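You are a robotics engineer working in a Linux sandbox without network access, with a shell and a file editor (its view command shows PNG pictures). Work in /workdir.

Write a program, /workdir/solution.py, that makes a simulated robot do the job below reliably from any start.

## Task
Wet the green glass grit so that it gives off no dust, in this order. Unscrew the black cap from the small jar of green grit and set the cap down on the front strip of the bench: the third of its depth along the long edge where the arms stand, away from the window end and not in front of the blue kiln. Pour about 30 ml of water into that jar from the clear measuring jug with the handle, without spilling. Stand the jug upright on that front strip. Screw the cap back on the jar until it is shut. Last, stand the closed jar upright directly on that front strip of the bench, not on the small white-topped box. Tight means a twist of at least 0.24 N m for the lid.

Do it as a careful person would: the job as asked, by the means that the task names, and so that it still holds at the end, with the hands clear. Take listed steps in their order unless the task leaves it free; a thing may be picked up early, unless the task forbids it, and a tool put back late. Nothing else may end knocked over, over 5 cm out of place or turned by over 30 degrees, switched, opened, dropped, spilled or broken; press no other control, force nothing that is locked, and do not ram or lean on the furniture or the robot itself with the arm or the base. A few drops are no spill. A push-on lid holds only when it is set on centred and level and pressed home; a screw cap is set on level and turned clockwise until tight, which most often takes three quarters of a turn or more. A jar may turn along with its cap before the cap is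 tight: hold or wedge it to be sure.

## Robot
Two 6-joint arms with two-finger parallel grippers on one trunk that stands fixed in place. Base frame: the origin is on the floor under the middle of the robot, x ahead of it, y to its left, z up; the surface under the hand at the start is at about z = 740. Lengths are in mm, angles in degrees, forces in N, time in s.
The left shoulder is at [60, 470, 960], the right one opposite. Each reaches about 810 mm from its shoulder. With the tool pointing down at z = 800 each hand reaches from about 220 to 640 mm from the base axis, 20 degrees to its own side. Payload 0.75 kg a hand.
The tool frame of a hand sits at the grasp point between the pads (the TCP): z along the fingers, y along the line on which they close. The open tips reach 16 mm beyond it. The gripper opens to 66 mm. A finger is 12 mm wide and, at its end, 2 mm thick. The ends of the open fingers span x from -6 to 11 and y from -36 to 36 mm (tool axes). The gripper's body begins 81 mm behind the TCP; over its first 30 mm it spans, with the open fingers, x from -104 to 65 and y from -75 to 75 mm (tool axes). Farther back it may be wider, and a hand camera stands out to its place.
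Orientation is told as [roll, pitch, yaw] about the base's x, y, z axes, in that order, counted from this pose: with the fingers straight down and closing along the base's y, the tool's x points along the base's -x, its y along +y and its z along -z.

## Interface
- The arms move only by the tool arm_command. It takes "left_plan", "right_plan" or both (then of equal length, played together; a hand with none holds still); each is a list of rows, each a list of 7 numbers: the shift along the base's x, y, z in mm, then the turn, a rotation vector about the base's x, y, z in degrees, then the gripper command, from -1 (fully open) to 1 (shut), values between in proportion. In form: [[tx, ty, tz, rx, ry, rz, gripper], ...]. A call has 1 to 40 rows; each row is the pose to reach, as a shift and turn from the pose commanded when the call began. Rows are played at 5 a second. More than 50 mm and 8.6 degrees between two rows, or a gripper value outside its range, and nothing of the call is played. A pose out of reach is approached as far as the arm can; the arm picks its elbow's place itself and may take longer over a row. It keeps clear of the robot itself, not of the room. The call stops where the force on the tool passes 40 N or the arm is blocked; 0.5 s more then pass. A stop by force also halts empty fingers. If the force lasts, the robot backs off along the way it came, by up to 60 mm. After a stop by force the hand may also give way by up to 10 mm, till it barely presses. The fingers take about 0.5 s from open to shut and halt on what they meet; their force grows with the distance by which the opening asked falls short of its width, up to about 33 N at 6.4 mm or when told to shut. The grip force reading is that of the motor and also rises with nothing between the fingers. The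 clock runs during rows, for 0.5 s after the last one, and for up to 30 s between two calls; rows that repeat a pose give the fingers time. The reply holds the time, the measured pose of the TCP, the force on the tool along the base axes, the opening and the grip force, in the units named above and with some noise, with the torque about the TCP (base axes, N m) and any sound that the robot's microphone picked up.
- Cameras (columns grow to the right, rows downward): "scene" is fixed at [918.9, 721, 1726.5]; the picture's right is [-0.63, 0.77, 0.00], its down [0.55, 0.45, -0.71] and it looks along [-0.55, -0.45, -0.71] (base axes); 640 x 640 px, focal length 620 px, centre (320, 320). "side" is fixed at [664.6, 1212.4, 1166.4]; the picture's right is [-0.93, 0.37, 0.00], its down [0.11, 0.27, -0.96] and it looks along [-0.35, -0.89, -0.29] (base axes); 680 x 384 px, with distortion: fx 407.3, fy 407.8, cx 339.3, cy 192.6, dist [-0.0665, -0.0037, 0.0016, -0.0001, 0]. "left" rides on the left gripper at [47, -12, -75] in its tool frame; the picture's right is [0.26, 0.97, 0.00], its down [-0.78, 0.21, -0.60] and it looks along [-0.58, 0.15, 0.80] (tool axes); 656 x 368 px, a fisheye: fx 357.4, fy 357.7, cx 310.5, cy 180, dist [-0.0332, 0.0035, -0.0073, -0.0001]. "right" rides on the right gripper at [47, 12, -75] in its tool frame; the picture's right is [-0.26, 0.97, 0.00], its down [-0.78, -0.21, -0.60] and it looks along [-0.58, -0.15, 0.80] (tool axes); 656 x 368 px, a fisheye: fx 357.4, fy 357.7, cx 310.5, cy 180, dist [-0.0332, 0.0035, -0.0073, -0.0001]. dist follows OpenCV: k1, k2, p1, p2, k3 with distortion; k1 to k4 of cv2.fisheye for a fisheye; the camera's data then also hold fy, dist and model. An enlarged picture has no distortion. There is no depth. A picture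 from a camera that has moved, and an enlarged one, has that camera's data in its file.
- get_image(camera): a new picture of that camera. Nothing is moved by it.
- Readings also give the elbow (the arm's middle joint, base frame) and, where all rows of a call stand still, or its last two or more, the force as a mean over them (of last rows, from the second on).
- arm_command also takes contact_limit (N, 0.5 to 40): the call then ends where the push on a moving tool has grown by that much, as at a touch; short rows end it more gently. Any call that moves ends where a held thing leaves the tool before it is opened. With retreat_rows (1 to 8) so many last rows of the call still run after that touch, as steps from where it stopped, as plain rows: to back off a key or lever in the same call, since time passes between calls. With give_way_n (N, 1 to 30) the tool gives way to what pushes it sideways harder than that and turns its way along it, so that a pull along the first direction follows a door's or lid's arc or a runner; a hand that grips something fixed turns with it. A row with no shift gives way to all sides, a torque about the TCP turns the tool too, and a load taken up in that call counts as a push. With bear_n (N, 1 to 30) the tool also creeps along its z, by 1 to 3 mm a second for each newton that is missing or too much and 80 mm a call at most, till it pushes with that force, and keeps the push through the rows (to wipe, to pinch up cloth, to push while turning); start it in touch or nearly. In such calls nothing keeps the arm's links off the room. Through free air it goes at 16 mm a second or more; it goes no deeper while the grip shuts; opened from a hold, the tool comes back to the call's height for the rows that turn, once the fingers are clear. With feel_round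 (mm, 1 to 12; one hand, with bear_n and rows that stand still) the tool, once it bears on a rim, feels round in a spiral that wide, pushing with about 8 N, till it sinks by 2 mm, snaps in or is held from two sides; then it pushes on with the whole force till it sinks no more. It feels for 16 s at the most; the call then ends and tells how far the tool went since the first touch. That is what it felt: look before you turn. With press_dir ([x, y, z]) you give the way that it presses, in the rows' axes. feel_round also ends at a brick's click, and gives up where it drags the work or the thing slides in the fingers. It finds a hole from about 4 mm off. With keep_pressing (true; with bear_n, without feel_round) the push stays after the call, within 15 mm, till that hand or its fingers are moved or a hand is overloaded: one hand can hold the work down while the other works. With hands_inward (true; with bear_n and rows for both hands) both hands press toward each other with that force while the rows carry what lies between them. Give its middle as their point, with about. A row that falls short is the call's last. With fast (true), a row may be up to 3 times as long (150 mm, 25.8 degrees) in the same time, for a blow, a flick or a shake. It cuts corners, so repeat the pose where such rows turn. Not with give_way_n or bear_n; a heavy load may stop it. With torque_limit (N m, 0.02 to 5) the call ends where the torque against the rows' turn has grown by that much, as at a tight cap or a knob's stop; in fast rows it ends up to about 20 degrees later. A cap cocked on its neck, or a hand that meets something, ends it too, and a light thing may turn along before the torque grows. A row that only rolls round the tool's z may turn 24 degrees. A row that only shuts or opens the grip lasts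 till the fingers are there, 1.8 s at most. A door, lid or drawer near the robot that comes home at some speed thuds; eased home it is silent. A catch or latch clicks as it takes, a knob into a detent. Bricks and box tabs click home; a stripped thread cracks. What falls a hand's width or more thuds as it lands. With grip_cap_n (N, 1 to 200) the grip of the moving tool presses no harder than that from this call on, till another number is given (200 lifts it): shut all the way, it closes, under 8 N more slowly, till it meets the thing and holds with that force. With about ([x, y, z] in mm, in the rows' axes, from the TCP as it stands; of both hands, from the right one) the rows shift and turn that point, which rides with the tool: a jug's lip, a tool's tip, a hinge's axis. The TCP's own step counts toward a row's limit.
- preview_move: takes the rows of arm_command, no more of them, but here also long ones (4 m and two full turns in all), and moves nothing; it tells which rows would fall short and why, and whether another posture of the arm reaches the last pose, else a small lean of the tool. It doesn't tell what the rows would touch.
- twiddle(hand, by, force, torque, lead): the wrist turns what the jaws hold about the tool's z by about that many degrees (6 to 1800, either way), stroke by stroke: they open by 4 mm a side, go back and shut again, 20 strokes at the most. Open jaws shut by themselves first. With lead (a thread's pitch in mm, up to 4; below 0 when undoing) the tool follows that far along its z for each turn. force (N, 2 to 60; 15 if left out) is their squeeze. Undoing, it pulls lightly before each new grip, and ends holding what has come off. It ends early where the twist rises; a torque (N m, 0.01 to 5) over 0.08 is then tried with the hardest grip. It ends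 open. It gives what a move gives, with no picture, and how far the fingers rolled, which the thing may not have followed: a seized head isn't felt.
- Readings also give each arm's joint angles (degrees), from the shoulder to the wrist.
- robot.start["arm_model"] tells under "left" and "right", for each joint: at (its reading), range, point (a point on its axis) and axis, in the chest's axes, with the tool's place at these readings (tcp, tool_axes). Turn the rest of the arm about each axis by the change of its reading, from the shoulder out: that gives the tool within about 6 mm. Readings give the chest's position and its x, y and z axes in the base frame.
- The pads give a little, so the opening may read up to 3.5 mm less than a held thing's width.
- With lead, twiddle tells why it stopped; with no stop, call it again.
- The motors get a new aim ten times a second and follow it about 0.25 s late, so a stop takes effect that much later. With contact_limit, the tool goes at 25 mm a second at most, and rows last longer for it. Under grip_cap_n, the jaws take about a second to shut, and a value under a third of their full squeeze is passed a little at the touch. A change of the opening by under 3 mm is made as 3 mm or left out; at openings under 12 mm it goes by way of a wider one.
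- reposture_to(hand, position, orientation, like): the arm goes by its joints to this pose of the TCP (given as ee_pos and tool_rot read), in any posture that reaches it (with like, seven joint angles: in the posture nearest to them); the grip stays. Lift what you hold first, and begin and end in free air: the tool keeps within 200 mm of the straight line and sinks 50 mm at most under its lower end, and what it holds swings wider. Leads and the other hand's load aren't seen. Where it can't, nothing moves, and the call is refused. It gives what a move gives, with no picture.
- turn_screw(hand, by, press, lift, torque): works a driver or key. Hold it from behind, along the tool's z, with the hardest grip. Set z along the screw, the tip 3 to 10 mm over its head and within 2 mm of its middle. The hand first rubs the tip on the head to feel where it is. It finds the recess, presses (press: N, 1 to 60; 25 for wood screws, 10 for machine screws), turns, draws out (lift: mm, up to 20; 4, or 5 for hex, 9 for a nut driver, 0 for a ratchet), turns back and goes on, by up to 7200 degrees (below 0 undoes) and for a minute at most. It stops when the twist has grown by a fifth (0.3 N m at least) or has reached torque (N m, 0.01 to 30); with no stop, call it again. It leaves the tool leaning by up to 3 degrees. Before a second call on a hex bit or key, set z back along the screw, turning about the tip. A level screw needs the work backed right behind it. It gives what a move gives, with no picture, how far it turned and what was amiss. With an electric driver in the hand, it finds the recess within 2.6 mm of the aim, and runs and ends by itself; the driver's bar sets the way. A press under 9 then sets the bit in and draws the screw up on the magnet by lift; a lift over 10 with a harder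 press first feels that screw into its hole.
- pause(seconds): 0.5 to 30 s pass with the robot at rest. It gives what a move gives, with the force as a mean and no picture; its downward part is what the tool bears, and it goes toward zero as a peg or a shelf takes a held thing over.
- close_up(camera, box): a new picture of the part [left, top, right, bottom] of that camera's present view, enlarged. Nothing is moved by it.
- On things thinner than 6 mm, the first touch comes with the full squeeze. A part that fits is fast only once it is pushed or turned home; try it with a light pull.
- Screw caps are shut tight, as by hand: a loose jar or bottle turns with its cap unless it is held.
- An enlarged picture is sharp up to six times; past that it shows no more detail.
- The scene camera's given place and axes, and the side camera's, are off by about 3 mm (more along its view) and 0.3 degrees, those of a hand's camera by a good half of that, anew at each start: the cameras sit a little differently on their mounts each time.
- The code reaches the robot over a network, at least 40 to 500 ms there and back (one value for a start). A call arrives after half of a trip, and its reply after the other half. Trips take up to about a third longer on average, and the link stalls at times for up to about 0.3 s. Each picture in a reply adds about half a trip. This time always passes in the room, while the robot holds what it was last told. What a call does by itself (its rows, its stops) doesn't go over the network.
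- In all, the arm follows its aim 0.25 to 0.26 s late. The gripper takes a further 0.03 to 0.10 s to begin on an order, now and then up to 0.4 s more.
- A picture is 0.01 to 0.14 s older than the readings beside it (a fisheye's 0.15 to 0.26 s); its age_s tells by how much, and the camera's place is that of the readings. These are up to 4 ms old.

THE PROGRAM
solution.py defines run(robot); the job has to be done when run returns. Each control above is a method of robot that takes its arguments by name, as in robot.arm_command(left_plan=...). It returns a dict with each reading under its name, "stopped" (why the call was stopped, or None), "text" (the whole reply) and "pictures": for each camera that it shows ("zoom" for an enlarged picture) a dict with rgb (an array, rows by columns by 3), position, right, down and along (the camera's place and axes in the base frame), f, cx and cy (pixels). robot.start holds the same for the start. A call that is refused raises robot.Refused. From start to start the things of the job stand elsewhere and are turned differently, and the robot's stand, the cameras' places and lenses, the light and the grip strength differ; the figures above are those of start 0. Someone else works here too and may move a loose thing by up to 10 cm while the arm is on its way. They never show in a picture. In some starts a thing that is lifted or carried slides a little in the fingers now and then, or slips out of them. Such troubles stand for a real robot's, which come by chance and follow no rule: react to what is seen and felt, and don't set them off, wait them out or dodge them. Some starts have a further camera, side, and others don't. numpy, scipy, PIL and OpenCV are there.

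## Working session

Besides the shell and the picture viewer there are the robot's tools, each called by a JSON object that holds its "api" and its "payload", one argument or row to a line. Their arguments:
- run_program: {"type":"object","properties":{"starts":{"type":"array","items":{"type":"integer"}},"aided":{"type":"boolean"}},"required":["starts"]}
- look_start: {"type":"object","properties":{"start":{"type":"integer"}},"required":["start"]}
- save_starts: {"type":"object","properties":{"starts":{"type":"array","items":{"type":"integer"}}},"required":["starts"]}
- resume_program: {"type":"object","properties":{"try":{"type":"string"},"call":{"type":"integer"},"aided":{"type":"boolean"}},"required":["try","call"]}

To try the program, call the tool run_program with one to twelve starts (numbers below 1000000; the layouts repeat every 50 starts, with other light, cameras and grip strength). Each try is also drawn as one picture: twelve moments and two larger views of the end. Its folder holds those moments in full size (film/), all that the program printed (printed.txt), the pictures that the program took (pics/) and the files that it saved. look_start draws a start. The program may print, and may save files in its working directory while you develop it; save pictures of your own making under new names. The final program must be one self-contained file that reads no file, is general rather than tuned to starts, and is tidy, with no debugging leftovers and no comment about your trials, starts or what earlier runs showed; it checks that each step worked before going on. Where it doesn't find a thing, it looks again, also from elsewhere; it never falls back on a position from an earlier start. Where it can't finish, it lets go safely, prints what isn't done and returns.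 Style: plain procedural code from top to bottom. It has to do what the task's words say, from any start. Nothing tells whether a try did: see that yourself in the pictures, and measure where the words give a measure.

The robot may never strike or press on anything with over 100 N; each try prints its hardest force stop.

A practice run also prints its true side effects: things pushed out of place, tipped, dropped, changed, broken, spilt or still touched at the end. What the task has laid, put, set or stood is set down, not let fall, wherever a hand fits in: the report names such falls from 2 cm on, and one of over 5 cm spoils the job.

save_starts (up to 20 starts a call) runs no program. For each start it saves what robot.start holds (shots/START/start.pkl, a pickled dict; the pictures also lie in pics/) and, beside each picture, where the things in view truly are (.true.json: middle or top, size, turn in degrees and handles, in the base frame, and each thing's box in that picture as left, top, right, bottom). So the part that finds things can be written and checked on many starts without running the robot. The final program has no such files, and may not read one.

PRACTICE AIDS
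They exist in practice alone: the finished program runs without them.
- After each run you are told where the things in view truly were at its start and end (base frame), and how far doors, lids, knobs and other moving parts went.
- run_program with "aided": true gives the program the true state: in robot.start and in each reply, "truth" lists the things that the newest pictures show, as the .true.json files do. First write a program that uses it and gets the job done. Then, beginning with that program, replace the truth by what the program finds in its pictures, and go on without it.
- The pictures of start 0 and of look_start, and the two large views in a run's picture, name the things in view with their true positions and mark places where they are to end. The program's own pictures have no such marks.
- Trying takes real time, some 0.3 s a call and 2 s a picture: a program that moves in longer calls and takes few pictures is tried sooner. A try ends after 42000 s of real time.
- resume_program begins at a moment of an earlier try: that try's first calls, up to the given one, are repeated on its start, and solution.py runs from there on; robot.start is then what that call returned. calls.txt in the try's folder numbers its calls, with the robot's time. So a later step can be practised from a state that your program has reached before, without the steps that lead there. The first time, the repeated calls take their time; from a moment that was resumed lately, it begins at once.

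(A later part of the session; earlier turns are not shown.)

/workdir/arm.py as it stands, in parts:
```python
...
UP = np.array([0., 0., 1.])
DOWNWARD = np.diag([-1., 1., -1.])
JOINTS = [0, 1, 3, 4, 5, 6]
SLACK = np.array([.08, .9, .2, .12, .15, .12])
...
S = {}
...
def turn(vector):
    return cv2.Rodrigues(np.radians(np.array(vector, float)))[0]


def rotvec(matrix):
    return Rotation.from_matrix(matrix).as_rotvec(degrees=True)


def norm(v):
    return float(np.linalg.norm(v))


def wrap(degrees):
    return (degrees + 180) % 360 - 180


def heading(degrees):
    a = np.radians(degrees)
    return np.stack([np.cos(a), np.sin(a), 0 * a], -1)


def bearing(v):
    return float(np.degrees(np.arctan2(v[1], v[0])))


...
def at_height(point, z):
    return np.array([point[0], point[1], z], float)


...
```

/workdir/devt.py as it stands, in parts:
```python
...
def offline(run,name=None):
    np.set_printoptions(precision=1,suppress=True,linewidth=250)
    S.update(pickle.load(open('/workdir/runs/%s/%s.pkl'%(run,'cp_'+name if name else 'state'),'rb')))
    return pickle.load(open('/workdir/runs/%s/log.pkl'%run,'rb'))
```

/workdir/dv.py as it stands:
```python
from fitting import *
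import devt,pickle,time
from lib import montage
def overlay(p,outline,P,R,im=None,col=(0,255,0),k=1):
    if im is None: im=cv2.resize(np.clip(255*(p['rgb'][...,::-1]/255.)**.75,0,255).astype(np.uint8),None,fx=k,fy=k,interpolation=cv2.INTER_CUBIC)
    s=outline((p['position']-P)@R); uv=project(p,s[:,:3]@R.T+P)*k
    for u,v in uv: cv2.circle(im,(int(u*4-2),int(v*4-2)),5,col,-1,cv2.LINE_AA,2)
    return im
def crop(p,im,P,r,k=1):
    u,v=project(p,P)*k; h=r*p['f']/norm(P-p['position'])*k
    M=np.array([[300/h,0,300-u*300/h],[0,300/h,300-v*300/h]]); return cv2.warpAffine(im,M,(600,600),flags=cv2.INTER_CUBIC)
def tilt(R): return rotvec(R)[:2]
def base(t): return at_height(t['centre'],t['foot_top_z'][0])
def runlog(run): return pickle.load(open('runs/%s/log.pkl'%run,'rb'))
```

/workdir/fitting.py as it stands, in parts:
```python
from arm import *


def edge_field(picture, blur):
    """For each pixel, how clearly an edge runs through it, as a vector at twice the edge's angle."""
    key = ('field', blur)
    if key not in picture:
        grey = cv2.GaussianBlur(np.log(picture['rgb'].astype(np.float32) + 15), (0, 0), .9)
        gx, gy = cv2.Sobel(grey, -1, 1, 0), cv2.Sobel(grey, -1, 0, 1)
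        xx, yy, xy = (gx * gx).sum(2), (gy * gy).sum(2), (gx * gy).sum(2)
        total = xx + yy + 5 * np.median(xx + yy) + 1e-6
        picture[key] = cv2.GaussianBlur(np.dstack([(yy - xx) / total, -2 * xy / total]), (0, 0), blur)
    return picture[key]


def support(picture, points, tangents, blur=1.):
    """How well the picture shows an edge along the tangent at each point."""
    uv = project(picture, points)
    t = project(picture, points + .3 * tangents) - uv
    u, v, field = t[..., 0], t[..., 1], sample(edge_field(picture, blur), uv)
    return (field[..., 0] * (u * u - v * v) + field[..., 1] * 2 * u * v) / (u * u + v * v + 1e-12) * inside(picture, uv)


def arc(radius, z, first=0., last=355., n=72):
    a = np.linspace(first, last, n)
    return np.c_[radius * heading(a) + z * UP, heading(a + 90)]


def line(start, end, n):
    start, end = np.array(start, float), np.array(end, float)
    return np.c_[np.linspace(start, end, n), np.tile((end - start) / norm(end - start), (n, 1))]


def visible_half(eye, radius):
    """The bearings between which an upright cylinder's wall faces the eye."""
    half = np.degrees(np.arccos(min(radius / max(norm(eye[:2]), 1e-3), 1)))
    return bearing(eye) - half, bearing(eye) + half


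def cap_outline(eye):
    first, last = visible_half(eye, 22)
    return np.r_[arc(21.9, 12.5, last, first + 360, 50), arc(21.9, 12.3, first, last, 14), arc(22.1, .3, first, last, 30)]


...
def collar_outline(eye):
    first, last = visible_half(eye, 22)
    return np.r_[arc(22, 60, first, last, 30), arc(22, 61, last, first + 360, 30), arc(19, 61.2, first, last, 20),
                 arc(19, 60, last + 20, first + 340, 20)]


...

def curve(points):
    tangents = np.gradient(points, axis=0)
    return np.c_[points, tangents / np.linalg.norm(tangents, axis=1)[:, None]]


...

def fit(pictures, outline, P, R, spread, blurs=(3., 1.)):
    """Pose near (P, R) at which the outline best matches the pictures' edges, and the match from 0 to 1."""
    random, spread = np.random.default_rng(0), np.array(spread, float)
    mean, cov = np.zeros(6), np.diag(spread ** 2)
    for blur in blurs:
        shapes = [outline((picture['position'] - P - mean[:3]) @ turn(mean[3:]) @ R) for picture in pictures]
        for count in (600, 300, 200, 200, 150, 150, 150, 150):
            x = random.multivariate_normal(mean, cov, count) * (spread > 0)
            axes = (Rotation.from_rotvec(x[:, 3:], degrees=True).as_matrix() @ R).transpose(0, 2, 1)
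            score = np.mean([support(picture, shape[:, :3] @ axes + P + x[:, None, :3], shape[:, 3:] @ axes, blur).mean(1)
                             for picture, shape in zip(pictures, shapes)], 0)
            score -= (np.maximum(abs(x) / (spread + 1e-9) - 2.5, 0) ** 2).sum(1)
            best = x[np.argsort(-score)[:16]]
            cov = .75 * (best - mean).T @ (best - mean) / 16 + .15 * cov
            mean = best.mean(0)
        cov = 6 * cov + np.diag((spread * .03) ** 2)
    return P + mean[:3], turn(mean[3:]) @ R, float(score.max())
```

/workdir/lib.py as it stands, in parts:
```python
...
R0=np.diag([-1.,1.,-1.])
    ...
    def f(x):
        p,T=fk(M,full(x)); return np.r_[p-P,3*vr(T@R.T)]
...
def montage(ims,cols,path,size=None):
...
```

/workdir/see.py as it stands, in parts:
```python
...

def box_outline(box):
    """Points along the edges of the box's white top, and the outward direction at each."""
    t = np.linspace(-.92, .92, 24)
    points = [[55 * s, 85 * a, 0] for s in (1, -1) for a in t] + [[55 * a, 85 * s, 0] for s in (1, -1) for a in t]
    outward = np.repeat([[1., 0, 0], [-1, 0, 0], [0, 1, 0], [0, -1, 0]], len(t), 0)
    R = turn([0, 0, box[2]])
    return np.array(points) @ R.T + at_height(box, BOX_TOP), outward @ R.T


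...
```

View /workdir/view/a.png

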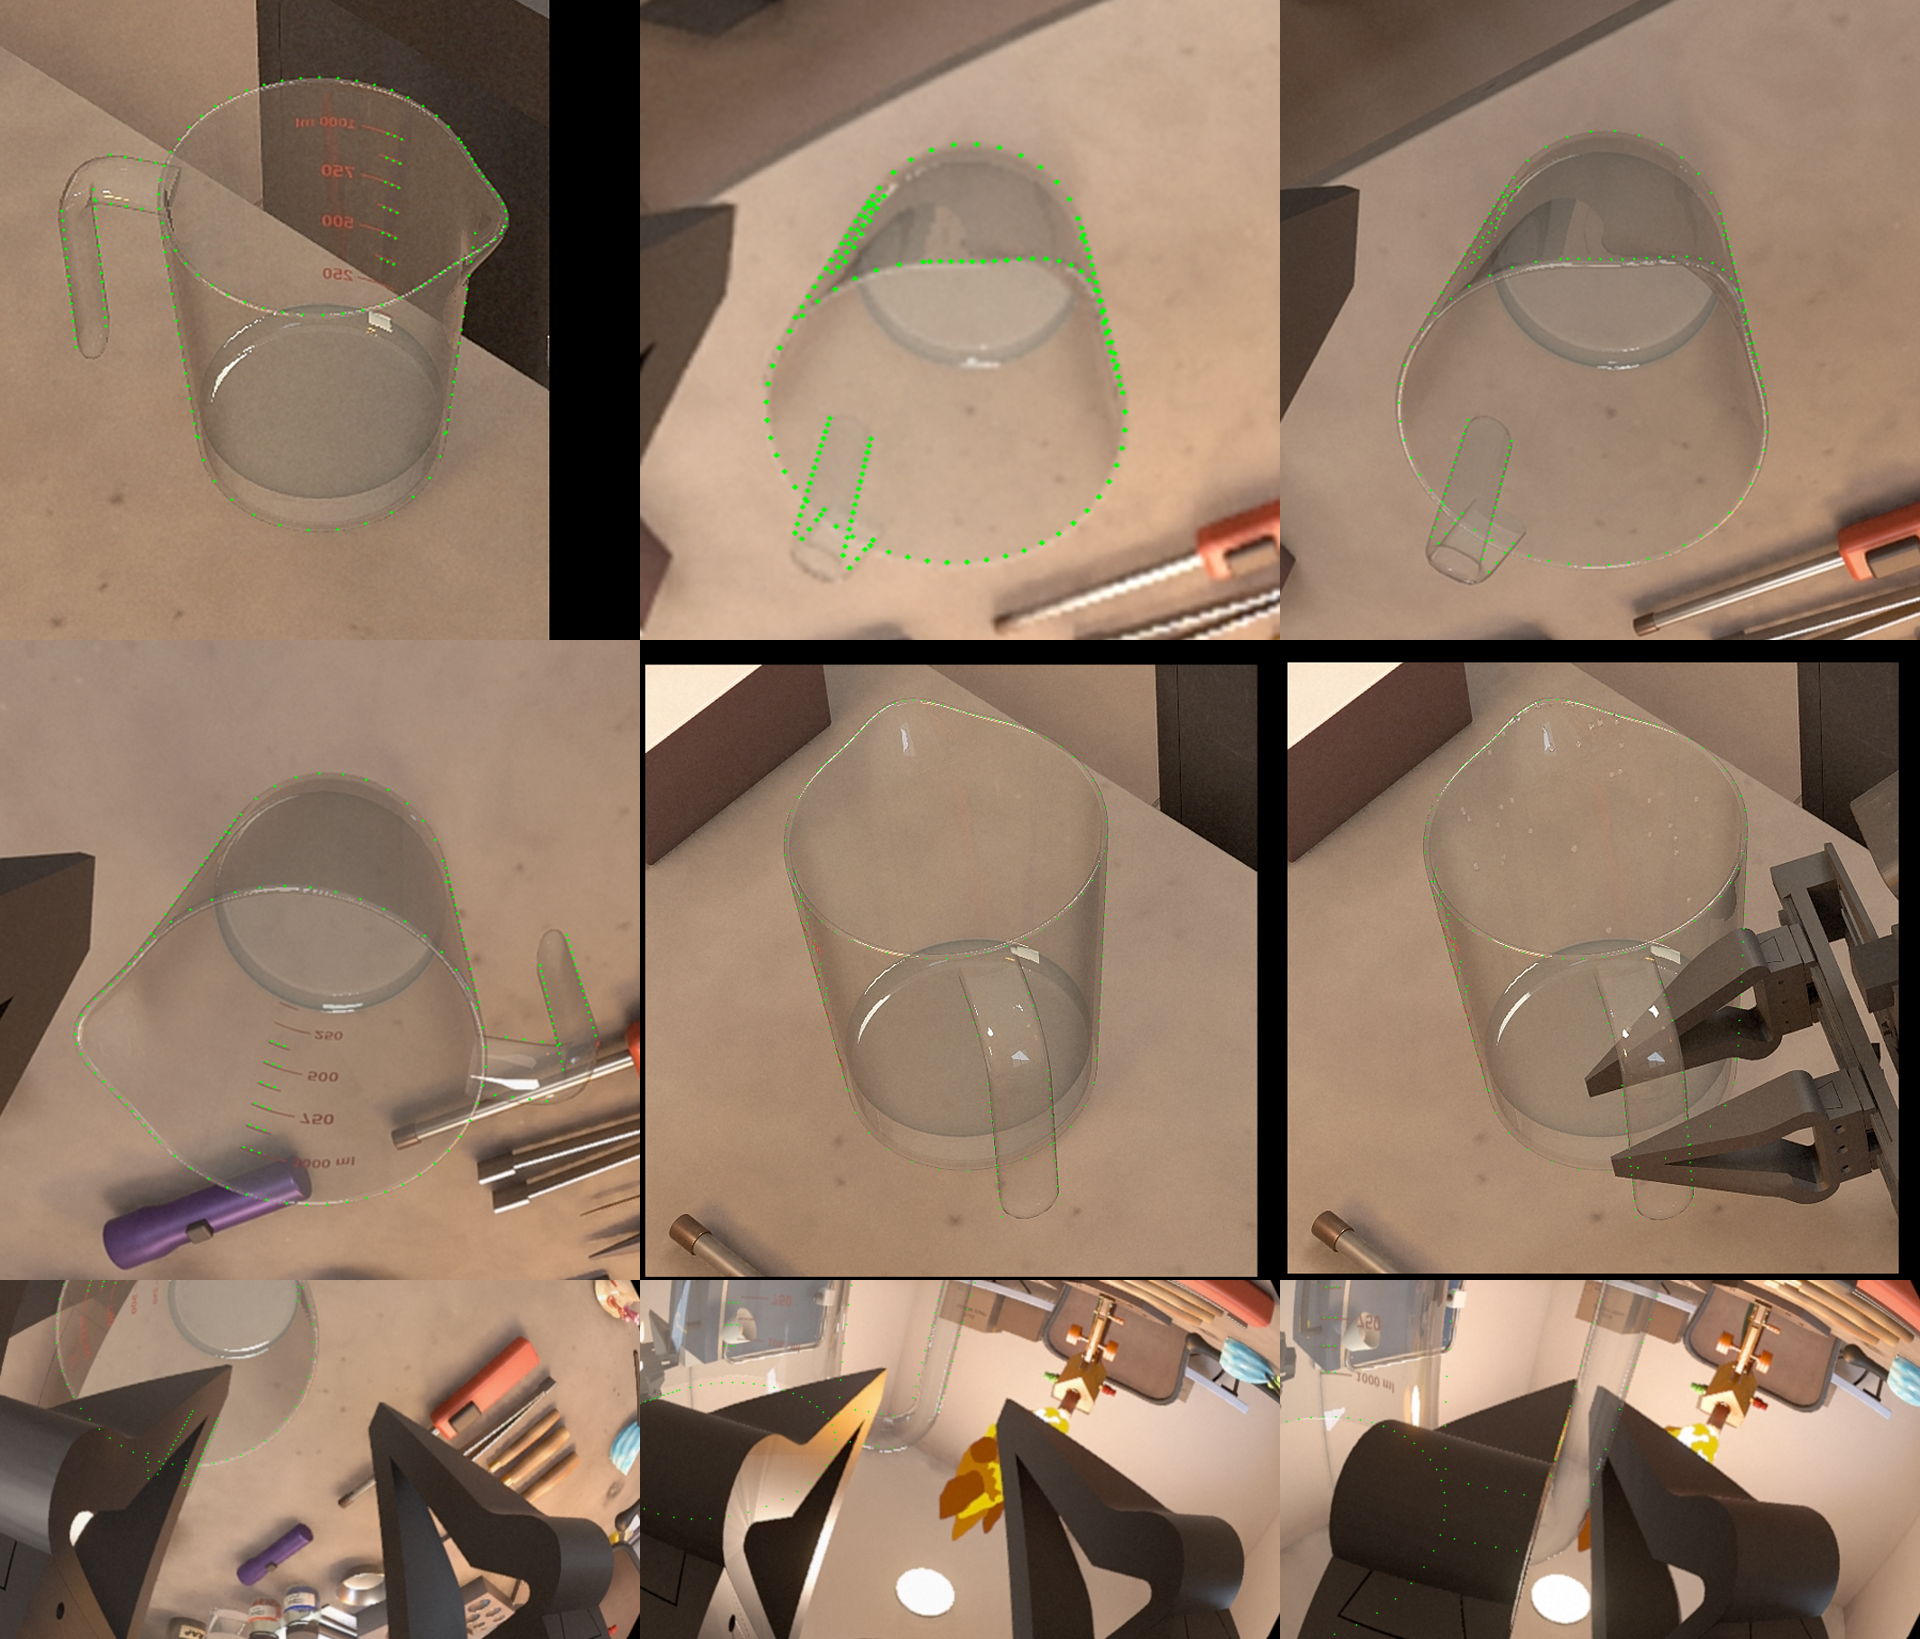

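```bash
cd /workdir && python3 - <<'EOF'
fit=open('fitting.py').read(); see=open('see.py').read()
box=see[see.index('def box_outline'):]
body=fit[fit.index('def edge_field'):fit.index('def fit(pictures')]
body=body.replace('''def curve(points):''','''def jar_body_outline(eye):
    sides = [line(26 * heading(a) + 6 * UP, 26 * heading(a) + 44 * UP, 8) for a in visible_half(eye, 26)]
    return np.concatenate(sides + [arc(25, .5, *visible_half(eye, 26), 14)])


def open_jar_outline(eye):
    return np.r_[collar_outline(eye), jar_body_outline(eye)]


def shut_jar_outline(eye):
    return np.r_[cap_outline(eye - CAP_SEAT * UP) + np.r_[CAP_SEAT * UP, 0, 0, 0], collar_outline(eye)[:30],
                 jar_body_outline(eye)]


def curve(points):''')
new='''def fit(pictures, outline, P, R, spread):
    """Pose near (P, R) at which the outline best matches the pictures' edges, and the match from 0 to 1."""
    random, spread = np.random.default_rng(0), np.array(spread, float)
    mean, cov = np.zeros(6), np.diag(spread ** 2)
    for slop in (spread[:3].max() / 2.5, 0):
        shapes = [outline((picture['position'] - P - mean[:3]) @ turn(mean[3:]) @ R) for picture in pictures]
        for count in (600, 300, 200, 200, 150, 150, 150, 150):
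            x = random.multivariate_normal(mean, cov, count) * (spread > 0)
            axes = (Rotation.from_rotvec(x[:, 3:], degrees=True).as_matrix() @ R).transpose(0, 2, 1)
            score = np.mean([support(picture, shape[:, :3] @ axes + P + x[:, None, :3], shape[:, 3:] @ axes, slop).mean(1)
                             for picture, shape in zip(pictures, shapes)], 0)
            score -= (np.maximum(abs(x) / (spread + 1e-9) - 2.5, 0) ** 2).sum(1)
            best = x[np.argsort(-score)[:16]]
            cov = .75 * (best - mean).T @ (best - mean) / 16 + .15 * cov
            mean = best.mean(0)
        cov = 6 * cov + np.diag((spread * .03) ** 2)
    return P + mean[:3], turn(mean[3:]) @ R, float(score.max())


def scan(picture, outline, around, reach, step):
    """The likeliest places of an upright thing on a level grid around a point."""
    ticks = np.arange(-reach, reach + 1, step)
    grid = around + np.stack(np.meshgrid(ticks, ticks, [0.]), -1)[:, :, 0]
    score = np.zeros(grid.shape[:2])
    for i in range(0, len(ticks), 12):
        for j in range(0, len(ticks), 12):
            tile = grid[i:i + 12, j:j + 12]
            shape = outline(picture['position'] - tile.mean((0, 1)))
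            score[i:i + 12, j:j + 12] = support(picture, tile[:, :, None] + shape[:, :3], shape[:, 3:], step / 2).mean(-1)
    peaks = score == cv2.dilate(score, np.ones((7, 7)))
    return grid[peaks][np.argsort(-score[peaks])[:4]]


def locate(picture, outline, around, reach):
    """Place and match of a round, upright thing."""
    found = [fit([picture], outline, P, LEVEL, [2, 2, 1.5, 0, 0, 0]) for P in scan(picture, outline, around, reach, 2.5)]
    P, _, match = max(found, key=lambda f: f[2])
    return P, match


def locate_jug(picture, around, reach):
    """Foot, bearing of the handle and match of the standing jug."""
    found = []
    for P in scan(picture, jug_body_outline, around, reach, 4.):
        P = fit([picture], jug_body_outline, P, LEVEL, [3, 3, 3, 0, 0, 0])[0]
        turns = [turn(yaw * UP) for yaw in range(0, 360, 4)]
        R = max(turns, key=lambda R: match_at(picture, jug_outline, P, R, 1.5))
        found.append(fit([picture], jug_outline, P, R, [2, 2, 2, 0, 0, 2]))
    P, R, match = max(found, key=lambda f: f[2])
    return P, bearing(R[:, 0]), match


def match_at(picture, outline, P, R, slop=0.):
    shape = outline((picture['position'] - P) @ R)
    return float(support(picture, shape[:, :3] @ R.T + P, shape[:, 3:] @ R.T, slop).mean())


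'''
body=body.replace('''def support(picture, points, tangents, blur=1.):
    """How well the picture shows an edge along the tangent at each point."""
''','''def support(picture, points, tangents, slop):
    """How well the picture shows an edge along the tangent at each point, give or take slop millimetres."""
    distance = norm(points.reshape(-1, 3).mean(0) - picture['position'])
    blur = float(np.clip(round(slop * picture['f'] / distance), 1, 6))
''')
open('see.py','w').write('from arm import *\n\n\n'+body+new+box)
s=open('arm.py').read()
s=s.replace("JOINTS =","LEVEL = np.eye(3)\nJOINTS =",1).replace("S = {}","CAP_SEAT = 64.5\nS = {}",1)
open('arm.py','w').write(s)
EOF
sed -i 's/from fitting import/from see import/' dv.py; mv fitting.py old_fitting.py
cat >> dv.py <<'EOF'
def true_jug(t):
    return at_height(t['centre'],740)-14*heading(t['yaw']),turn([0,0,t['yaw']])
EOF
cat > t6.py <<'EOF'
from dv import *
L=devt.offline('016_start0'); ims=[]
for i in (7,8,9,10,11,20,22,47,48,79):
    e=L[i]; p=e['picture']; P0,R0=true_jug(e['truth']['measuring jug'])
    t0=time.time(); P,yaw,s=locate_jug(p,P0+[60,-50,0],220); t0=time.time()-t0
    zs=np.arange(6,80,.25); w=np.array([match_at(p,lambda eye:arc(47.9+z*9.7/145,z),P,LEVEL) for z in zs])
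    pk=[k for k in np.argsort(-w) if w[k]==w[max(k-6,0):k+7].max()][:3]
    print(i,e['camera'],P-P0,round(wrap(yaw-bearing(R0[:,0])),1),round(s,2),round(t0,2),[(float(zs[k]),round(float(w[k]),2)) for k in pk])
for i in (3,4,5,23,24,26,27,28,29,31,33,35):
    e=L[i]; p=e['picture']; P0=base(e['truth']['green frit jar']); t0=time.time()
    P,s=locate(p,shut_jar_outline,P0+[20,-20,0],70); print(i,e['camera'],P-P0,round(s,2),round(time.time()-t0,2), round(locate(p,open_jar_outline,P0,20)[1],2))
for i in (39,43,45,58,81,82,84,86):
    e=L[i]; p=e['picture']; P0=base(e['truth']['green frit jar']); t0=time.time()
    P,s=locate(p,open_jar_outline,P0+[20,-20,0],70); print(i,e['camera'],P-P0,round(s,2),round(time.time()-t0,2),round(locate(p,shut_jar_outline,P0,20)[1],2))
for i in (52,53,55,56,57):
    e=L[i]; p=e['picture']; Ph,Rh=e['poses']['left']; a,r=S['hold']; P0,R0=Ph+Rh@a,Rh@r
    P,R,s=fit([p],jug_outline,P0,R0,[4,4,4,2,2,2]); t=e['truth']['measuring jug']; lip=np.array([-71,0,144.3])
    print(i,e['camera'],'lip by hand',P0+R0@lip,'fit',P+R@lip,rotvec(R@R0.T),round(s,2),'centre',P+R@[14,0,72.5],t['centre'],t['tilt'],round(np.degrees(np.arccos(R[2,2])),1))
    ims.append(overlay(p,jug_outline,P,R,k=1) if i!=57 else crop(p,overlay(p,jug_outline,P,R,k=3),P+R@[0,0,100],160,3))
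montage(ims,3,'view/a.png',640)
EOF
python3 t6.py
```

```text
7 scene_zoom [-1.6  5.4  8.7] -1.5 0.59 1.16 [(22.75, 0.52), (6.5, 0.45), (39.25, 0.2)]
8 left [ 233.2 -163.2   -3.4] 58.7 0.34 1.36 [(35.75, 0.17), (49.25, 0.12), (6.0, 0.0)]
9 left_zoom [-1.   0.3  0.7] 1.3 0.68 1.25 [(10.25, 0.63), (23.5, 0.58), (47.5, 0.11)]
10 left [ 0.9 -0.3 -3.5] 0.1 0.49 1.43 [(10.5, 0.41), (24.25, 0.34), (77.75, 0.11)]
11 left_zoom [ 0.1  0.6 -0.7] 0.5 0.64 1.12 [(24.0, 0.54), (9.25, 0.45), (79.75, 0.09)]
20 left_zoom [ 0.1 -1.3  1.8] 0.2 0.68 1.24 [(22.0, 0.6), (7.5, 0.53), (43.0, 0.14)]
22 scene_zoom [-2.9  2.8  6. ] -0.3 0.63 1.31 [(22.75, 0.57), (6.25, 0.38), (9.0, 0.36)]
47 right [-2.8 14.8 -0.9] -119.5 0.44 1.32 [(17.0, 0.26), (46.75, 0.12), (6.0, 0.1)]
48 right_zoom [-2.1  6.6  1.2] 0.1 0.46 1.27 [(18.75, 0.29), (8.75, 0.13), (50.75, 0.09)]
79 scene_zoom [-2.3  4.   7.3] -0.6 0.46 1.13 [(23.0, 0.38), (6.5, 0.25), (16.75, 0.19)]
3 right [ 0.9  0.8 -2.1] 0.72 0.5 0.5
4 right_zoom [ 0.3  0.8 -0.6] 0.83 0.57 0.43
5 left [-6.   8.6 -3.8] 0.7 0.51 0.62
23 left [-0.3 -3.3 -1.8] 0.77 0.56 0.5
24 left [ 0.3 -1.2 -1.6] 0.77 0.51 0.5
26 left [-1.  -1.1  0.1] 0.46 0.54 0.46
27 left_zoom [-1.3 -0.7  1. ] 0.76 0.6 0.52
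28 left [-1.1 -0.4  0.4] 0.59 0.61 0.38
29 right [ 1.9  1.4 -3.7] 0.65 0.54 0.47
31 right [-1.3 -1.1 -1.7] 0.64 0.55 0.34
33 right [-1.2 -1.1 -0.3] 0.63 0.54 0.36
35 right [-1.7 -0.2 -0.3] 0.6 0.62 0.31
39 left [-0.8 -0.9  0.3] 0.68 0.55 0.35
43 right [-2.1  3.8 -1.2] 0.63 0.46 0.35
45 right_zoom [-2.2  4.4 -1.8] 0.62 0.55 0.28
58 right_zoom [-2.6  4.9 -1.4] 0.6 0.52 0.3
81 left [ 0.5 -1.4 -1.8] 0.71 0.48 0.51
82 left [ 0.2 -1.1 -1.7] 0.72 0.49 0.52
84 left [-0.9 -0.8  0.1] 0.71 0.54 0.39
86 left [-1.8 -0.6  0. ] 0.68 0.66 0.36
52 right lip by hand [389.6 -96.6 920.4] fit [389.  -86.4 923.8] [-2.1  0.1  0.5] 0.33 centre [463.2  -4.8 938. ] [466.0, -14.0, 937.0] 49 47.6
53 right_zoom lip by hand [389.6 -96.6 920.4] fit [389.5 -94.2 923. ] [-0.9  0.1  0.4] 0.4 centre [463.9 -13.  938.9] [466.0, -14.0, 937.0] 49 48.4
55 right lip by hand [387.3 -95.3 890.3] fit [386.1 -90.6 892.9] [-0.5  0.4  0.1] 0.27 centre [458.3 -14.1 929.1] [461.0, -17.0, 928.0] 59 59.2
56 right_zoom lip by hand [387.3 -95.3 890.3] fit [386.2 -92.8 893. ] [-0.9  0.3 -0.2] 0.37 centre [458.8 -16.4 928.8] [461.0, -17.0, 928.0] 59 59.0
57 scene lip by hand [387.3 -95.3 890.3] fit [ 378.1 -101.   873. ] [ 2.9 -1.3  0.5] 0.2 centre [448.7 -26.4 915.7] [461.0, -17.0, 928.0] 59 62.8
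```

View /workdir/view/a.png

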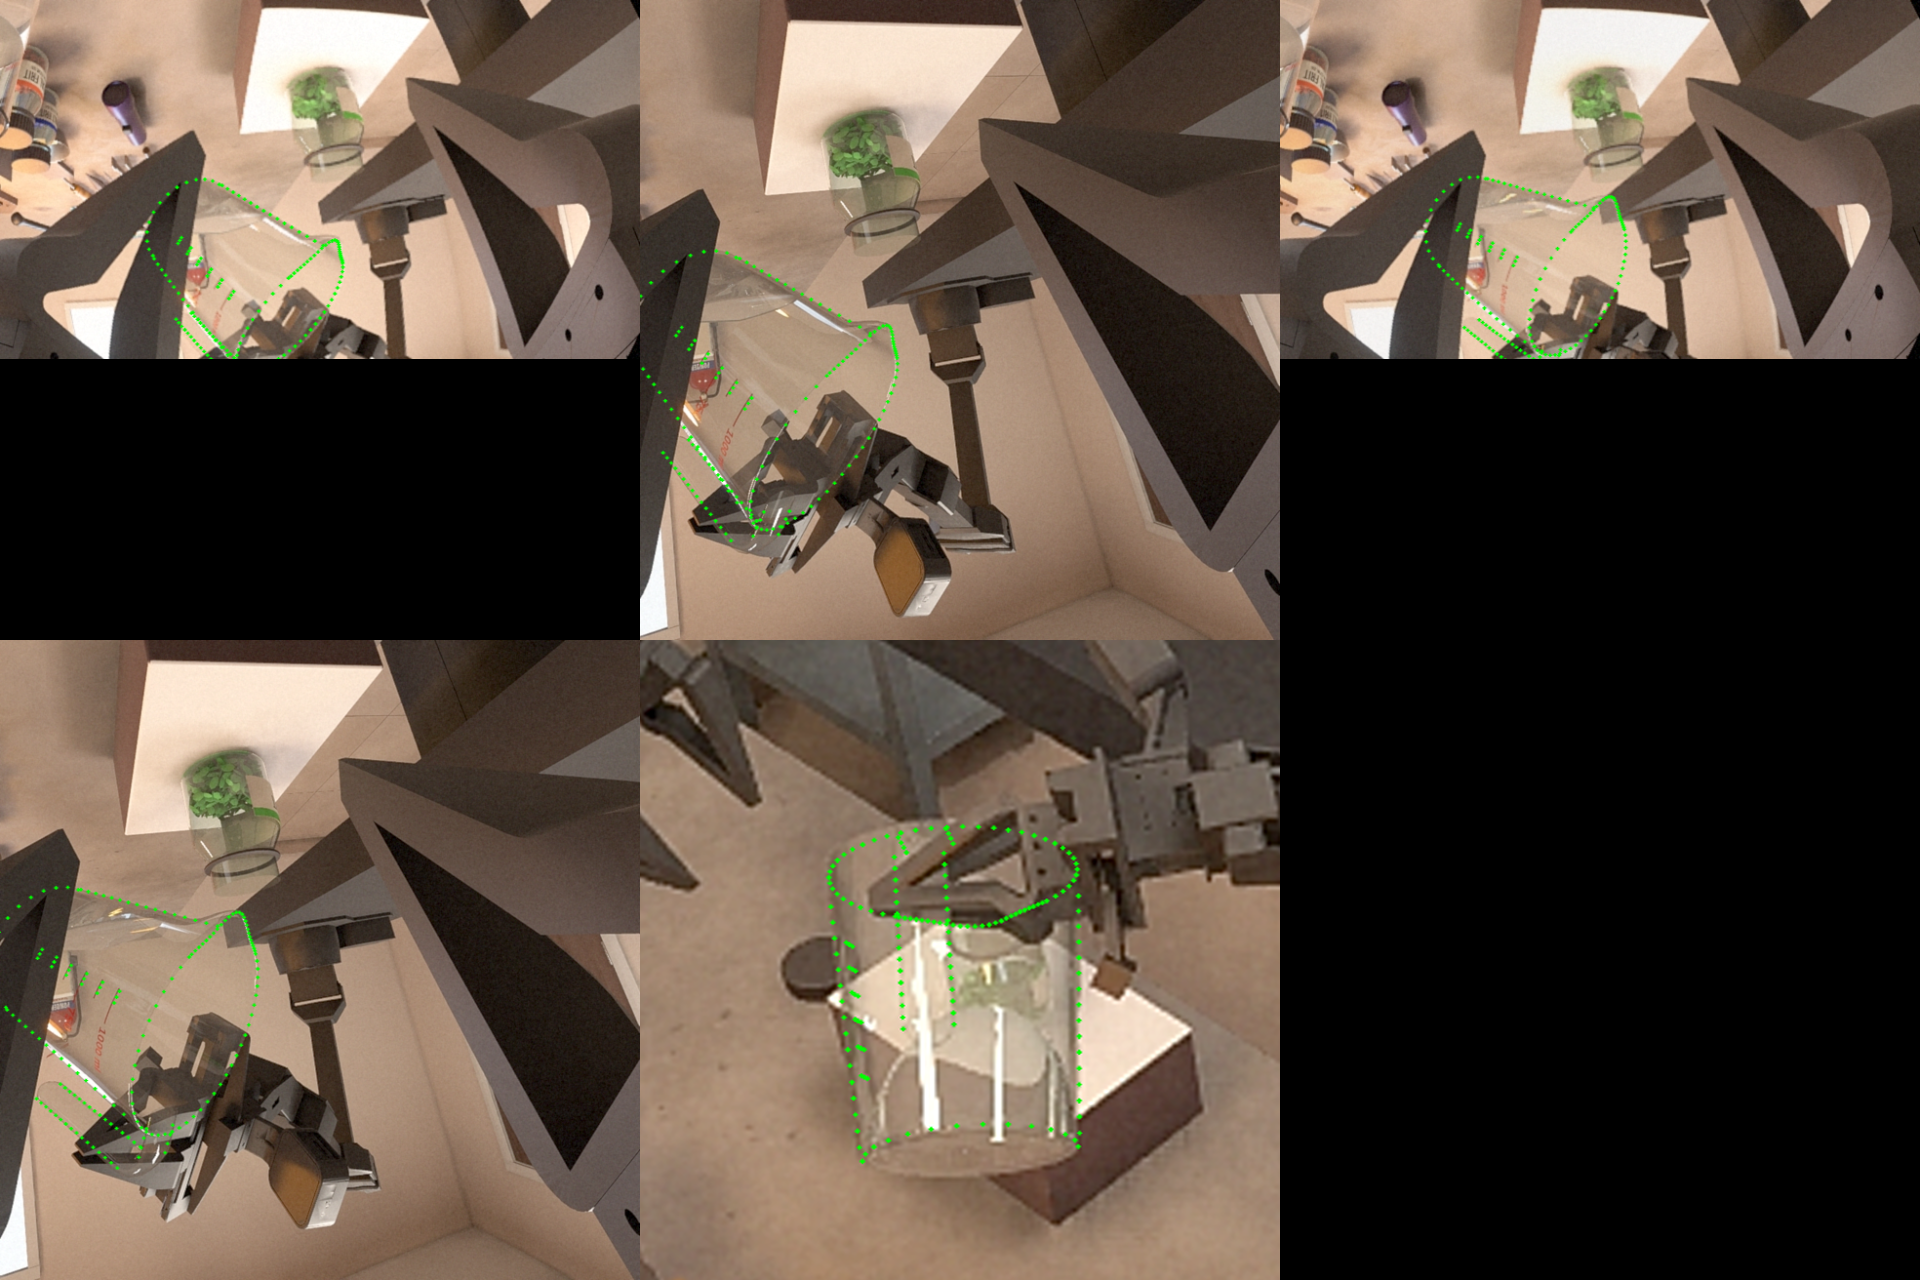

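```bash
cd /workdir && ls && cat arm.py
```

```text
__pycache__
ana1.py
ana2.py
ana3.py
arm.py
cal.pkl
core.py
devt.py
dv.py
job0.py
lib.py
old_fitting.py
pics
runs
see.py
sheet.py
shots
solution.py
start0
t1.py
t2.py
t3.py
t4.py
t5.py
t6.py
t7.py
t8.py
view
vis.py
import time

import cv2
import numpy as np
from scipy.optimize import least_squares
from scipy.spatial.transform import Rotation

UP = np.array([0., 0., 1.])
DOWNWARD = np.diag([-1., 1., -1.])
LEVEL = np.eye(3)
JOINTS = [0, 1, 3, 4, 5, 6]
SLACK = np.array([.08, .9, .2, .12, .15, .12])
SHOULDER = {'left': np.array([60., 470., 0.]), 'right': np.array([60., -470., 0.])}
BENCH = 740.
BOX_TOP = BENCH + 66
CAP_SEAT = 64.5
S = {}


class Stuck(Exception):
    """The job cannot go on."""


def turn(vector):
    return cv2.Rodrigues(np.radians(np.array(vector, float)))[0]


def rotvec(matrix):
    return Rotation.from_matrix(matrix).as_rotvec(degrees=True)


def norm(v):
    return float(np.linalg.norm(v))


def wrap(degrees):
    return (degrees + 180) % 360 - 180


def heading(degrees):
    a = np.radians(degrees)
    return np.stack([np.cos(a), np.sin(a), 0 * a], -1)


def bearing(v):
    return float(np.degrees(np.arctan2(v[1], v[0])))


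def course_to(hand, point):
    return bearing(point - SHOULDER[hand])


def at_height(point, z):
    return np.array([point[0], point[1], z], float)


def aim(course, dip, roll=0.):
    """Tool axes whose fingers point along a compass course, dipped below level and rolled."""
    return turn([0, 0, course]) @ turn([0, dip - 90, 0]) @ DOWNWARD @ turn([0, 0, roll])


def forward(hand, q, errors=None):
    """Tool pose at joint angles q; errors are six joint offsets, a tool shift and a base shift."""
    model = S['model'][hand]
    angles = q - model['at'] + (0 if errors is None else errors[:6])
    R, t = np.eye(3), np.zeros(3)
    for axis, angle, point in zip(model['axis'], angles, model['point']):
        step = turn(axis * angle)
        t, R = t + R @ (point - step @ point), R @ step
    P, R = R @ model['tcp'] + t, R @ model['tool']
    return (P, R) if errors is None else (P + R @ errors[6:9] + errors[9:], R)


def joints(hand):
    return np.array(S['now'][hand + '_joint angles'])[JOINTS]


def opening(hand):
    return S['now'][hand + '_opening']


def read_pose(hand):
    now = S['now']
    return (np.array(now[hand + '_ee_pos']),
            Rotation.from_euler('xyz', now[hand + '_tool_rot'], degrees=True).as_matrix() @ DOWNWARD)


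def pose(hand):
    """The read tool pose with the calibration applied."""
    q = joints(hand)
    (P, R), (P0, R0), (P1, R1) = read_pose(hand), forward(hand, q), forward(hand, q, S['errors'][hand])
    return P + P1 - P0, R1 @ R0.T @ R


def inverse(hand, P, R, seed=None):
    """Joint angles nearest to the seed that give this pose, and how far they miss it."""
    low, high = S['model'][hand]['range'].T + np.outer([1, -1], [5, 1.5, 5, 5, 3, 5])
    seed = np.clip(joints(hand) if seed is None else seed, low + .1, high - .1)

    def miss(q):
        p, r = forward(hand, q, S['errors'][hand])
        return np.r_[p - P, 4 * rotvec(r @ R.T)]
    fit = least_squares(miss, seed, bounds=(low, high), xtol=1e-5, max_nfev=40)
    return fit.x, norm(fit.fun)


def call(control, **arguments):
    reply = getattr(S['robot'], control)(**arguments)
    if 'left_ee_pos' in reply:
        S['now'] = reply
    S['moved'] |= {hand for hand in SHOULDER if hand + '_plan' in arguments or arguments.get('hand') == hand}
    return reply


def follow(hand, path, relax=True, **options):
    """Moves through the joint angles of the path, taking up each joint's friction as it reverses."""
    q, slack = joints(hand), S['slack'][hand]
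    sag = S['aim'][hand] - q - slack
    stations = [(S['aim'][hand], slack)]
    for before, after in zip([q] + list(path), path):
        slack = np.clip(slack + 8 * (after - before), -SLACK, SLACK)
        last, goal = stations[-1][0], after + sag + slack
        (P0, R0), (P1, R1) = forward(hand, last), forward(hand, goal)
        n = int(max(norm(P1 - P0) / 46, norm(rotvec(R1 @ R0.T)) / 8.2)) + 1
        stations += [(last + (goal - last) * k / n, slack) for k in range(1, n + 1)]
    stations = stations[1:] + [stations[-1], (path[-1] + sag, 0 * slack)] * relax
    while stations:
        (P0, R0), rows = forward(hand, S['aim'][hand]), []
        while stations and len(rows) < 40 and (not rows or norm(rows[-1][3:6]) < 165):
            S['aim'][hand], S['slack'][hand] = stations.pop(0)
            P, R = forward(hand, S['aim'][hand])
            rows.append([*map(float, P - P0), *map(float, rotvec(R @ R0.T)), S['grip'][hand]])
        reply = call('arm_command', **{hand + '_plan': rows}, **options)
        if 'measured one' in reply['text']:
            S['aim'][hand], S['slack'][hand] = joints(hand), np.zeros(6)
        elif reply['stopped'] or 'out of reach' in reply['text']:
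            S['aim'][hand] = joints(hand) + sag + S['slack'][hand]
        if reply['stopped']:
            break
    return reply['stopped']


def eased(n):
    """Fractions of a move that starts and ends gently and takes n rows at full speed."""
    speed = np.ones(n) if n < 3 else np.r_[.3, .7, np.ones(n - 2), .7, .3]
    return np.cumsum(speed) / speed.sum()


def through(hand, poses):
    """Joint path through the poses, or None where the arm cannot take them."""
    path = [joints(hand)]
    for P, R in poses:
        q, miss = inverse(hand, P, R, path[-1])
        if miss > 6:
            return None
        path.append(q)
    return path[1:]


def move(hand, P, R, step=30., swing=6., within=None, **options):
    """Moves the tool along a straight line; with within, corrects until it is that near."""
    for _ in range(4):
        P0, R0 = forward(hand, joints(hand), S['errors'][hand])
        P1 = P + P0 - pose(hand)[0]
        twist = rotvec(R @ R0.T)
        n = int(max(norm(P1 - P0) / step, norm(twist) / swing)) + 1
        path = through(hand, [(P0 + (P1 - P0) * s, turn(twist * s) @ R0) for s in eased(n)])
        if path is None:
            raise Stuck('the %s arm cannot reach %s' % (hand, np.round(P)))
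        stopped = follow(hand, path, **options)
        if stopped or within is None or norm(pose(hand)[0] - P) < within:
            break
    return stopped


def shift(hand, by, **options):
    P, R = pose(hand)
    return move(hand, P + by, R, **options)


def travel(hand, q, step=40., swing=7.5):
    """Moves all joints evenly to q."""
    q0 = joints(hand)
    poses = [forward(hand, q0 + (q - q0) * s) for s in np.linspace(0, 1, 11)]
    pace = max(max(norm(a[0] - b[0]) / step, norm(rotvec(a[1] @ b[1].T)) / swing) for a, b in zip(poses, poses[1:]))
    return follow(hand, [q0 + (q - q0) * s for s in eased(int(10 * pace) + 1)])


def reposture(hand, q):
    """Goes to q by the joints, also where the wrist has to bend the other way."""
    P, R = forward(hand, q)
    orientation = Rotation.from_matrix(R @ DOWNWARD).as_euler('xyz', degrees=True)
    call('reposture_to', hand=hand, position=P.tolist(), orientation=orientation.tolist(),
         like=np.insert(q, 2, 0).tolist())
    S['aim'][hand], S['slack'][hand] = q, np.zeros(6)


def roll(hand, angle, rise=0., step=8., **options):
    """Turns the last joint alone (clockwise from above is positive), rising as a thread would."""
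    q, (P, R) = joints(hand), forward(hand, joints(hand), S['errors'][hand])
    change = inverse(hand, P + rise * UP, R)[0] - q + np.eye(6)[5] * angle
    n = int(abs(angle) / step) + 1
    return follow(hand, [q + change * k / n for k in range(1, n + 1)], **options)


def fingers(hand, width, rows=3):
    S['grip'][hand] = float(np.clip(1 - width / 33, -1, 1))
    call('arm_command', **{hand + '_plan': [[0, 0, 0, 0, 0, 0, S['grip'][hand]]] * rows})
    return opening(hand)


def begin(robot):
    start = robot.start
    S.clear()
    S.update(robot=robot, now=start, view=dict(start['pictures']), model={}, mount={}, errors={}, sights={},
             grip={}, aim={}, slack={}, moved=set())
    chest = np.array(start['chest position'])
    for hand, model in start['arm_model'].items():
        axis = np.array(model['axis'])[JOINTS]
        S['model'][hand] = dict(axis=axis / np.linalg.norm(axis, axis=1)[:, None], at=np.array(model['at'])[JOINTS],
                                point=np.array(model['point'])[JOINTS] + chest, tcp=model['tcp'] + chest,
                                range=np.array(model['range'])[JOINTS],
                                tool=Rotation.from_matrix(np.array(model['tool_axes']).T).as_matrix())
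        picture, (P, R) = start['pictures'][hand], read_pose(hand)
        S['mount'][hand] = (R.T @ (picture['position'] - P), camera_axes(picture) @ R)
        S['errors'][hand], S['sights'][hand], S['grip'][hand] = np.zeros(12), [], -1.
        S['aim'][hand], S['slack'][hand] = inverse(hand, P, DOWNWARD)[0], np.zeros(6)


def camera_axes(picture):
    return np.array([picture['right'], picture['down'], picture['along']])


def project(picture, points):
    d = (points - picture['position']) @ camera_axes(picture).T
    x, y, z = d[..., 0], d[..., 1], d[..., 2]
    if picture.get('model') == 'fisheye':
        r, k = np.hypot(x, y) + 1e-9, picture['dist']
        t = np.minimum(np.arctan2(r, z), 1.4)
        scale = t * (1 + k[0] * t ** 2 + k[1] * t ** 4 + k[2] * t ** 6 + k[3] * t ** 8) / r
    else:
        scale = 1 / np.maximum(z, 1.)
    return np.stack([picture['cx'] + picture['f'] * x * scale,
                     picture['cy'] + picture.get('fy', picture['f']) * y * scale], -1)


def sample(image, uv):
    flat = uv.reshape(-1, 2).astype(np.float32) - .5
    grid = np.resize(flat, (len(flat) // 1024 + 1, 1024, 2))
    values = cv2.remap(image, grid, None, cv2.INTER_LINEAR, borderMode=cv2.BORDER_REPLICATE)
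    return values.reshape((-1,) + image.shape[2:])[:len(flat)].reshape(uv.shape[:-1] + image.shape[2:])


def inside(picture, uv, margin=3):
    return ((uv > margin) & (uv < np.array(picture['rgb'].shape[1::-1]) - margin)).all(-1)


def shifted(picture, by, R, about):
    return dict(picture, position=about + by + R @ (picture['position'] - about),
                **{axis: R @ picture[axis] for axis in ('right', 'down', 'along')})


def corrected(camera, picture):
    if camera not in S['model']:
        return picture
    (P0, R0), (P1, R1) = read_pose(camera), pose(camera)
    return shifted(picture, P1 - P0, R1 @ R0.T, P0)


def settle(camera):
    """A picture is older than its readings, so a hand that has just moved has to stand for a moment."""
    if camera in S['moved']:
        time.sleep(.4)
        S['moved'].clear()


def look(camera):
    settle(camera)
    S['view'][camera] = corrected(camera, call('get_image', camera=camera)['pictures'][camera])
    return S['view'][camera]


def zoom(camera, point, radius):
    """An enlarged picture of what lies within the radius of the point."""
    settle(camera)
    view = S['view'][camera]
    if camera in S['model']:
        (P, R), (place, axes) = pose(camera), S['mount'][camera]
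        view = dict(view, position=P + R @ place, **dict(zip(('right', 'down', 'along'), axes @ R.T)))
    size = np.array(view['rgb'].shape[1::-1])
    half = radius * view['f'] / norm(point - view['position'])
    middle = np.clip(project(view, point), 10, size - 10)
    box = np.r_[np.maximum(middle - half, 0), np.minimum(middle + half, size)]
    return corrected(camera, call('close_up', camera=camera, box=box.tolist())['pictures']['zoom'])


def centre(hand, point, goal, within=.5):
    """Brings a point of the tool frame over the goal, by the waist and the wrist's pitch alone."""
    for _ in range(6):
        q, (P, R) = joints(hand), pose(hand)
        miss = (goal - P - R @ point)[:2]
        if norm(miss) < within:
            break
        steps = np.eye(6)[[0, 4]]
        places = [p + r @ point for p, r in (forward(hand, q + step) for step in (0, *steps))]
        follow(hand, [q + np.linalg.solve((places[1:] - places[0])[:, :2].T, miss) @ steps])
    return norm(miss)
```

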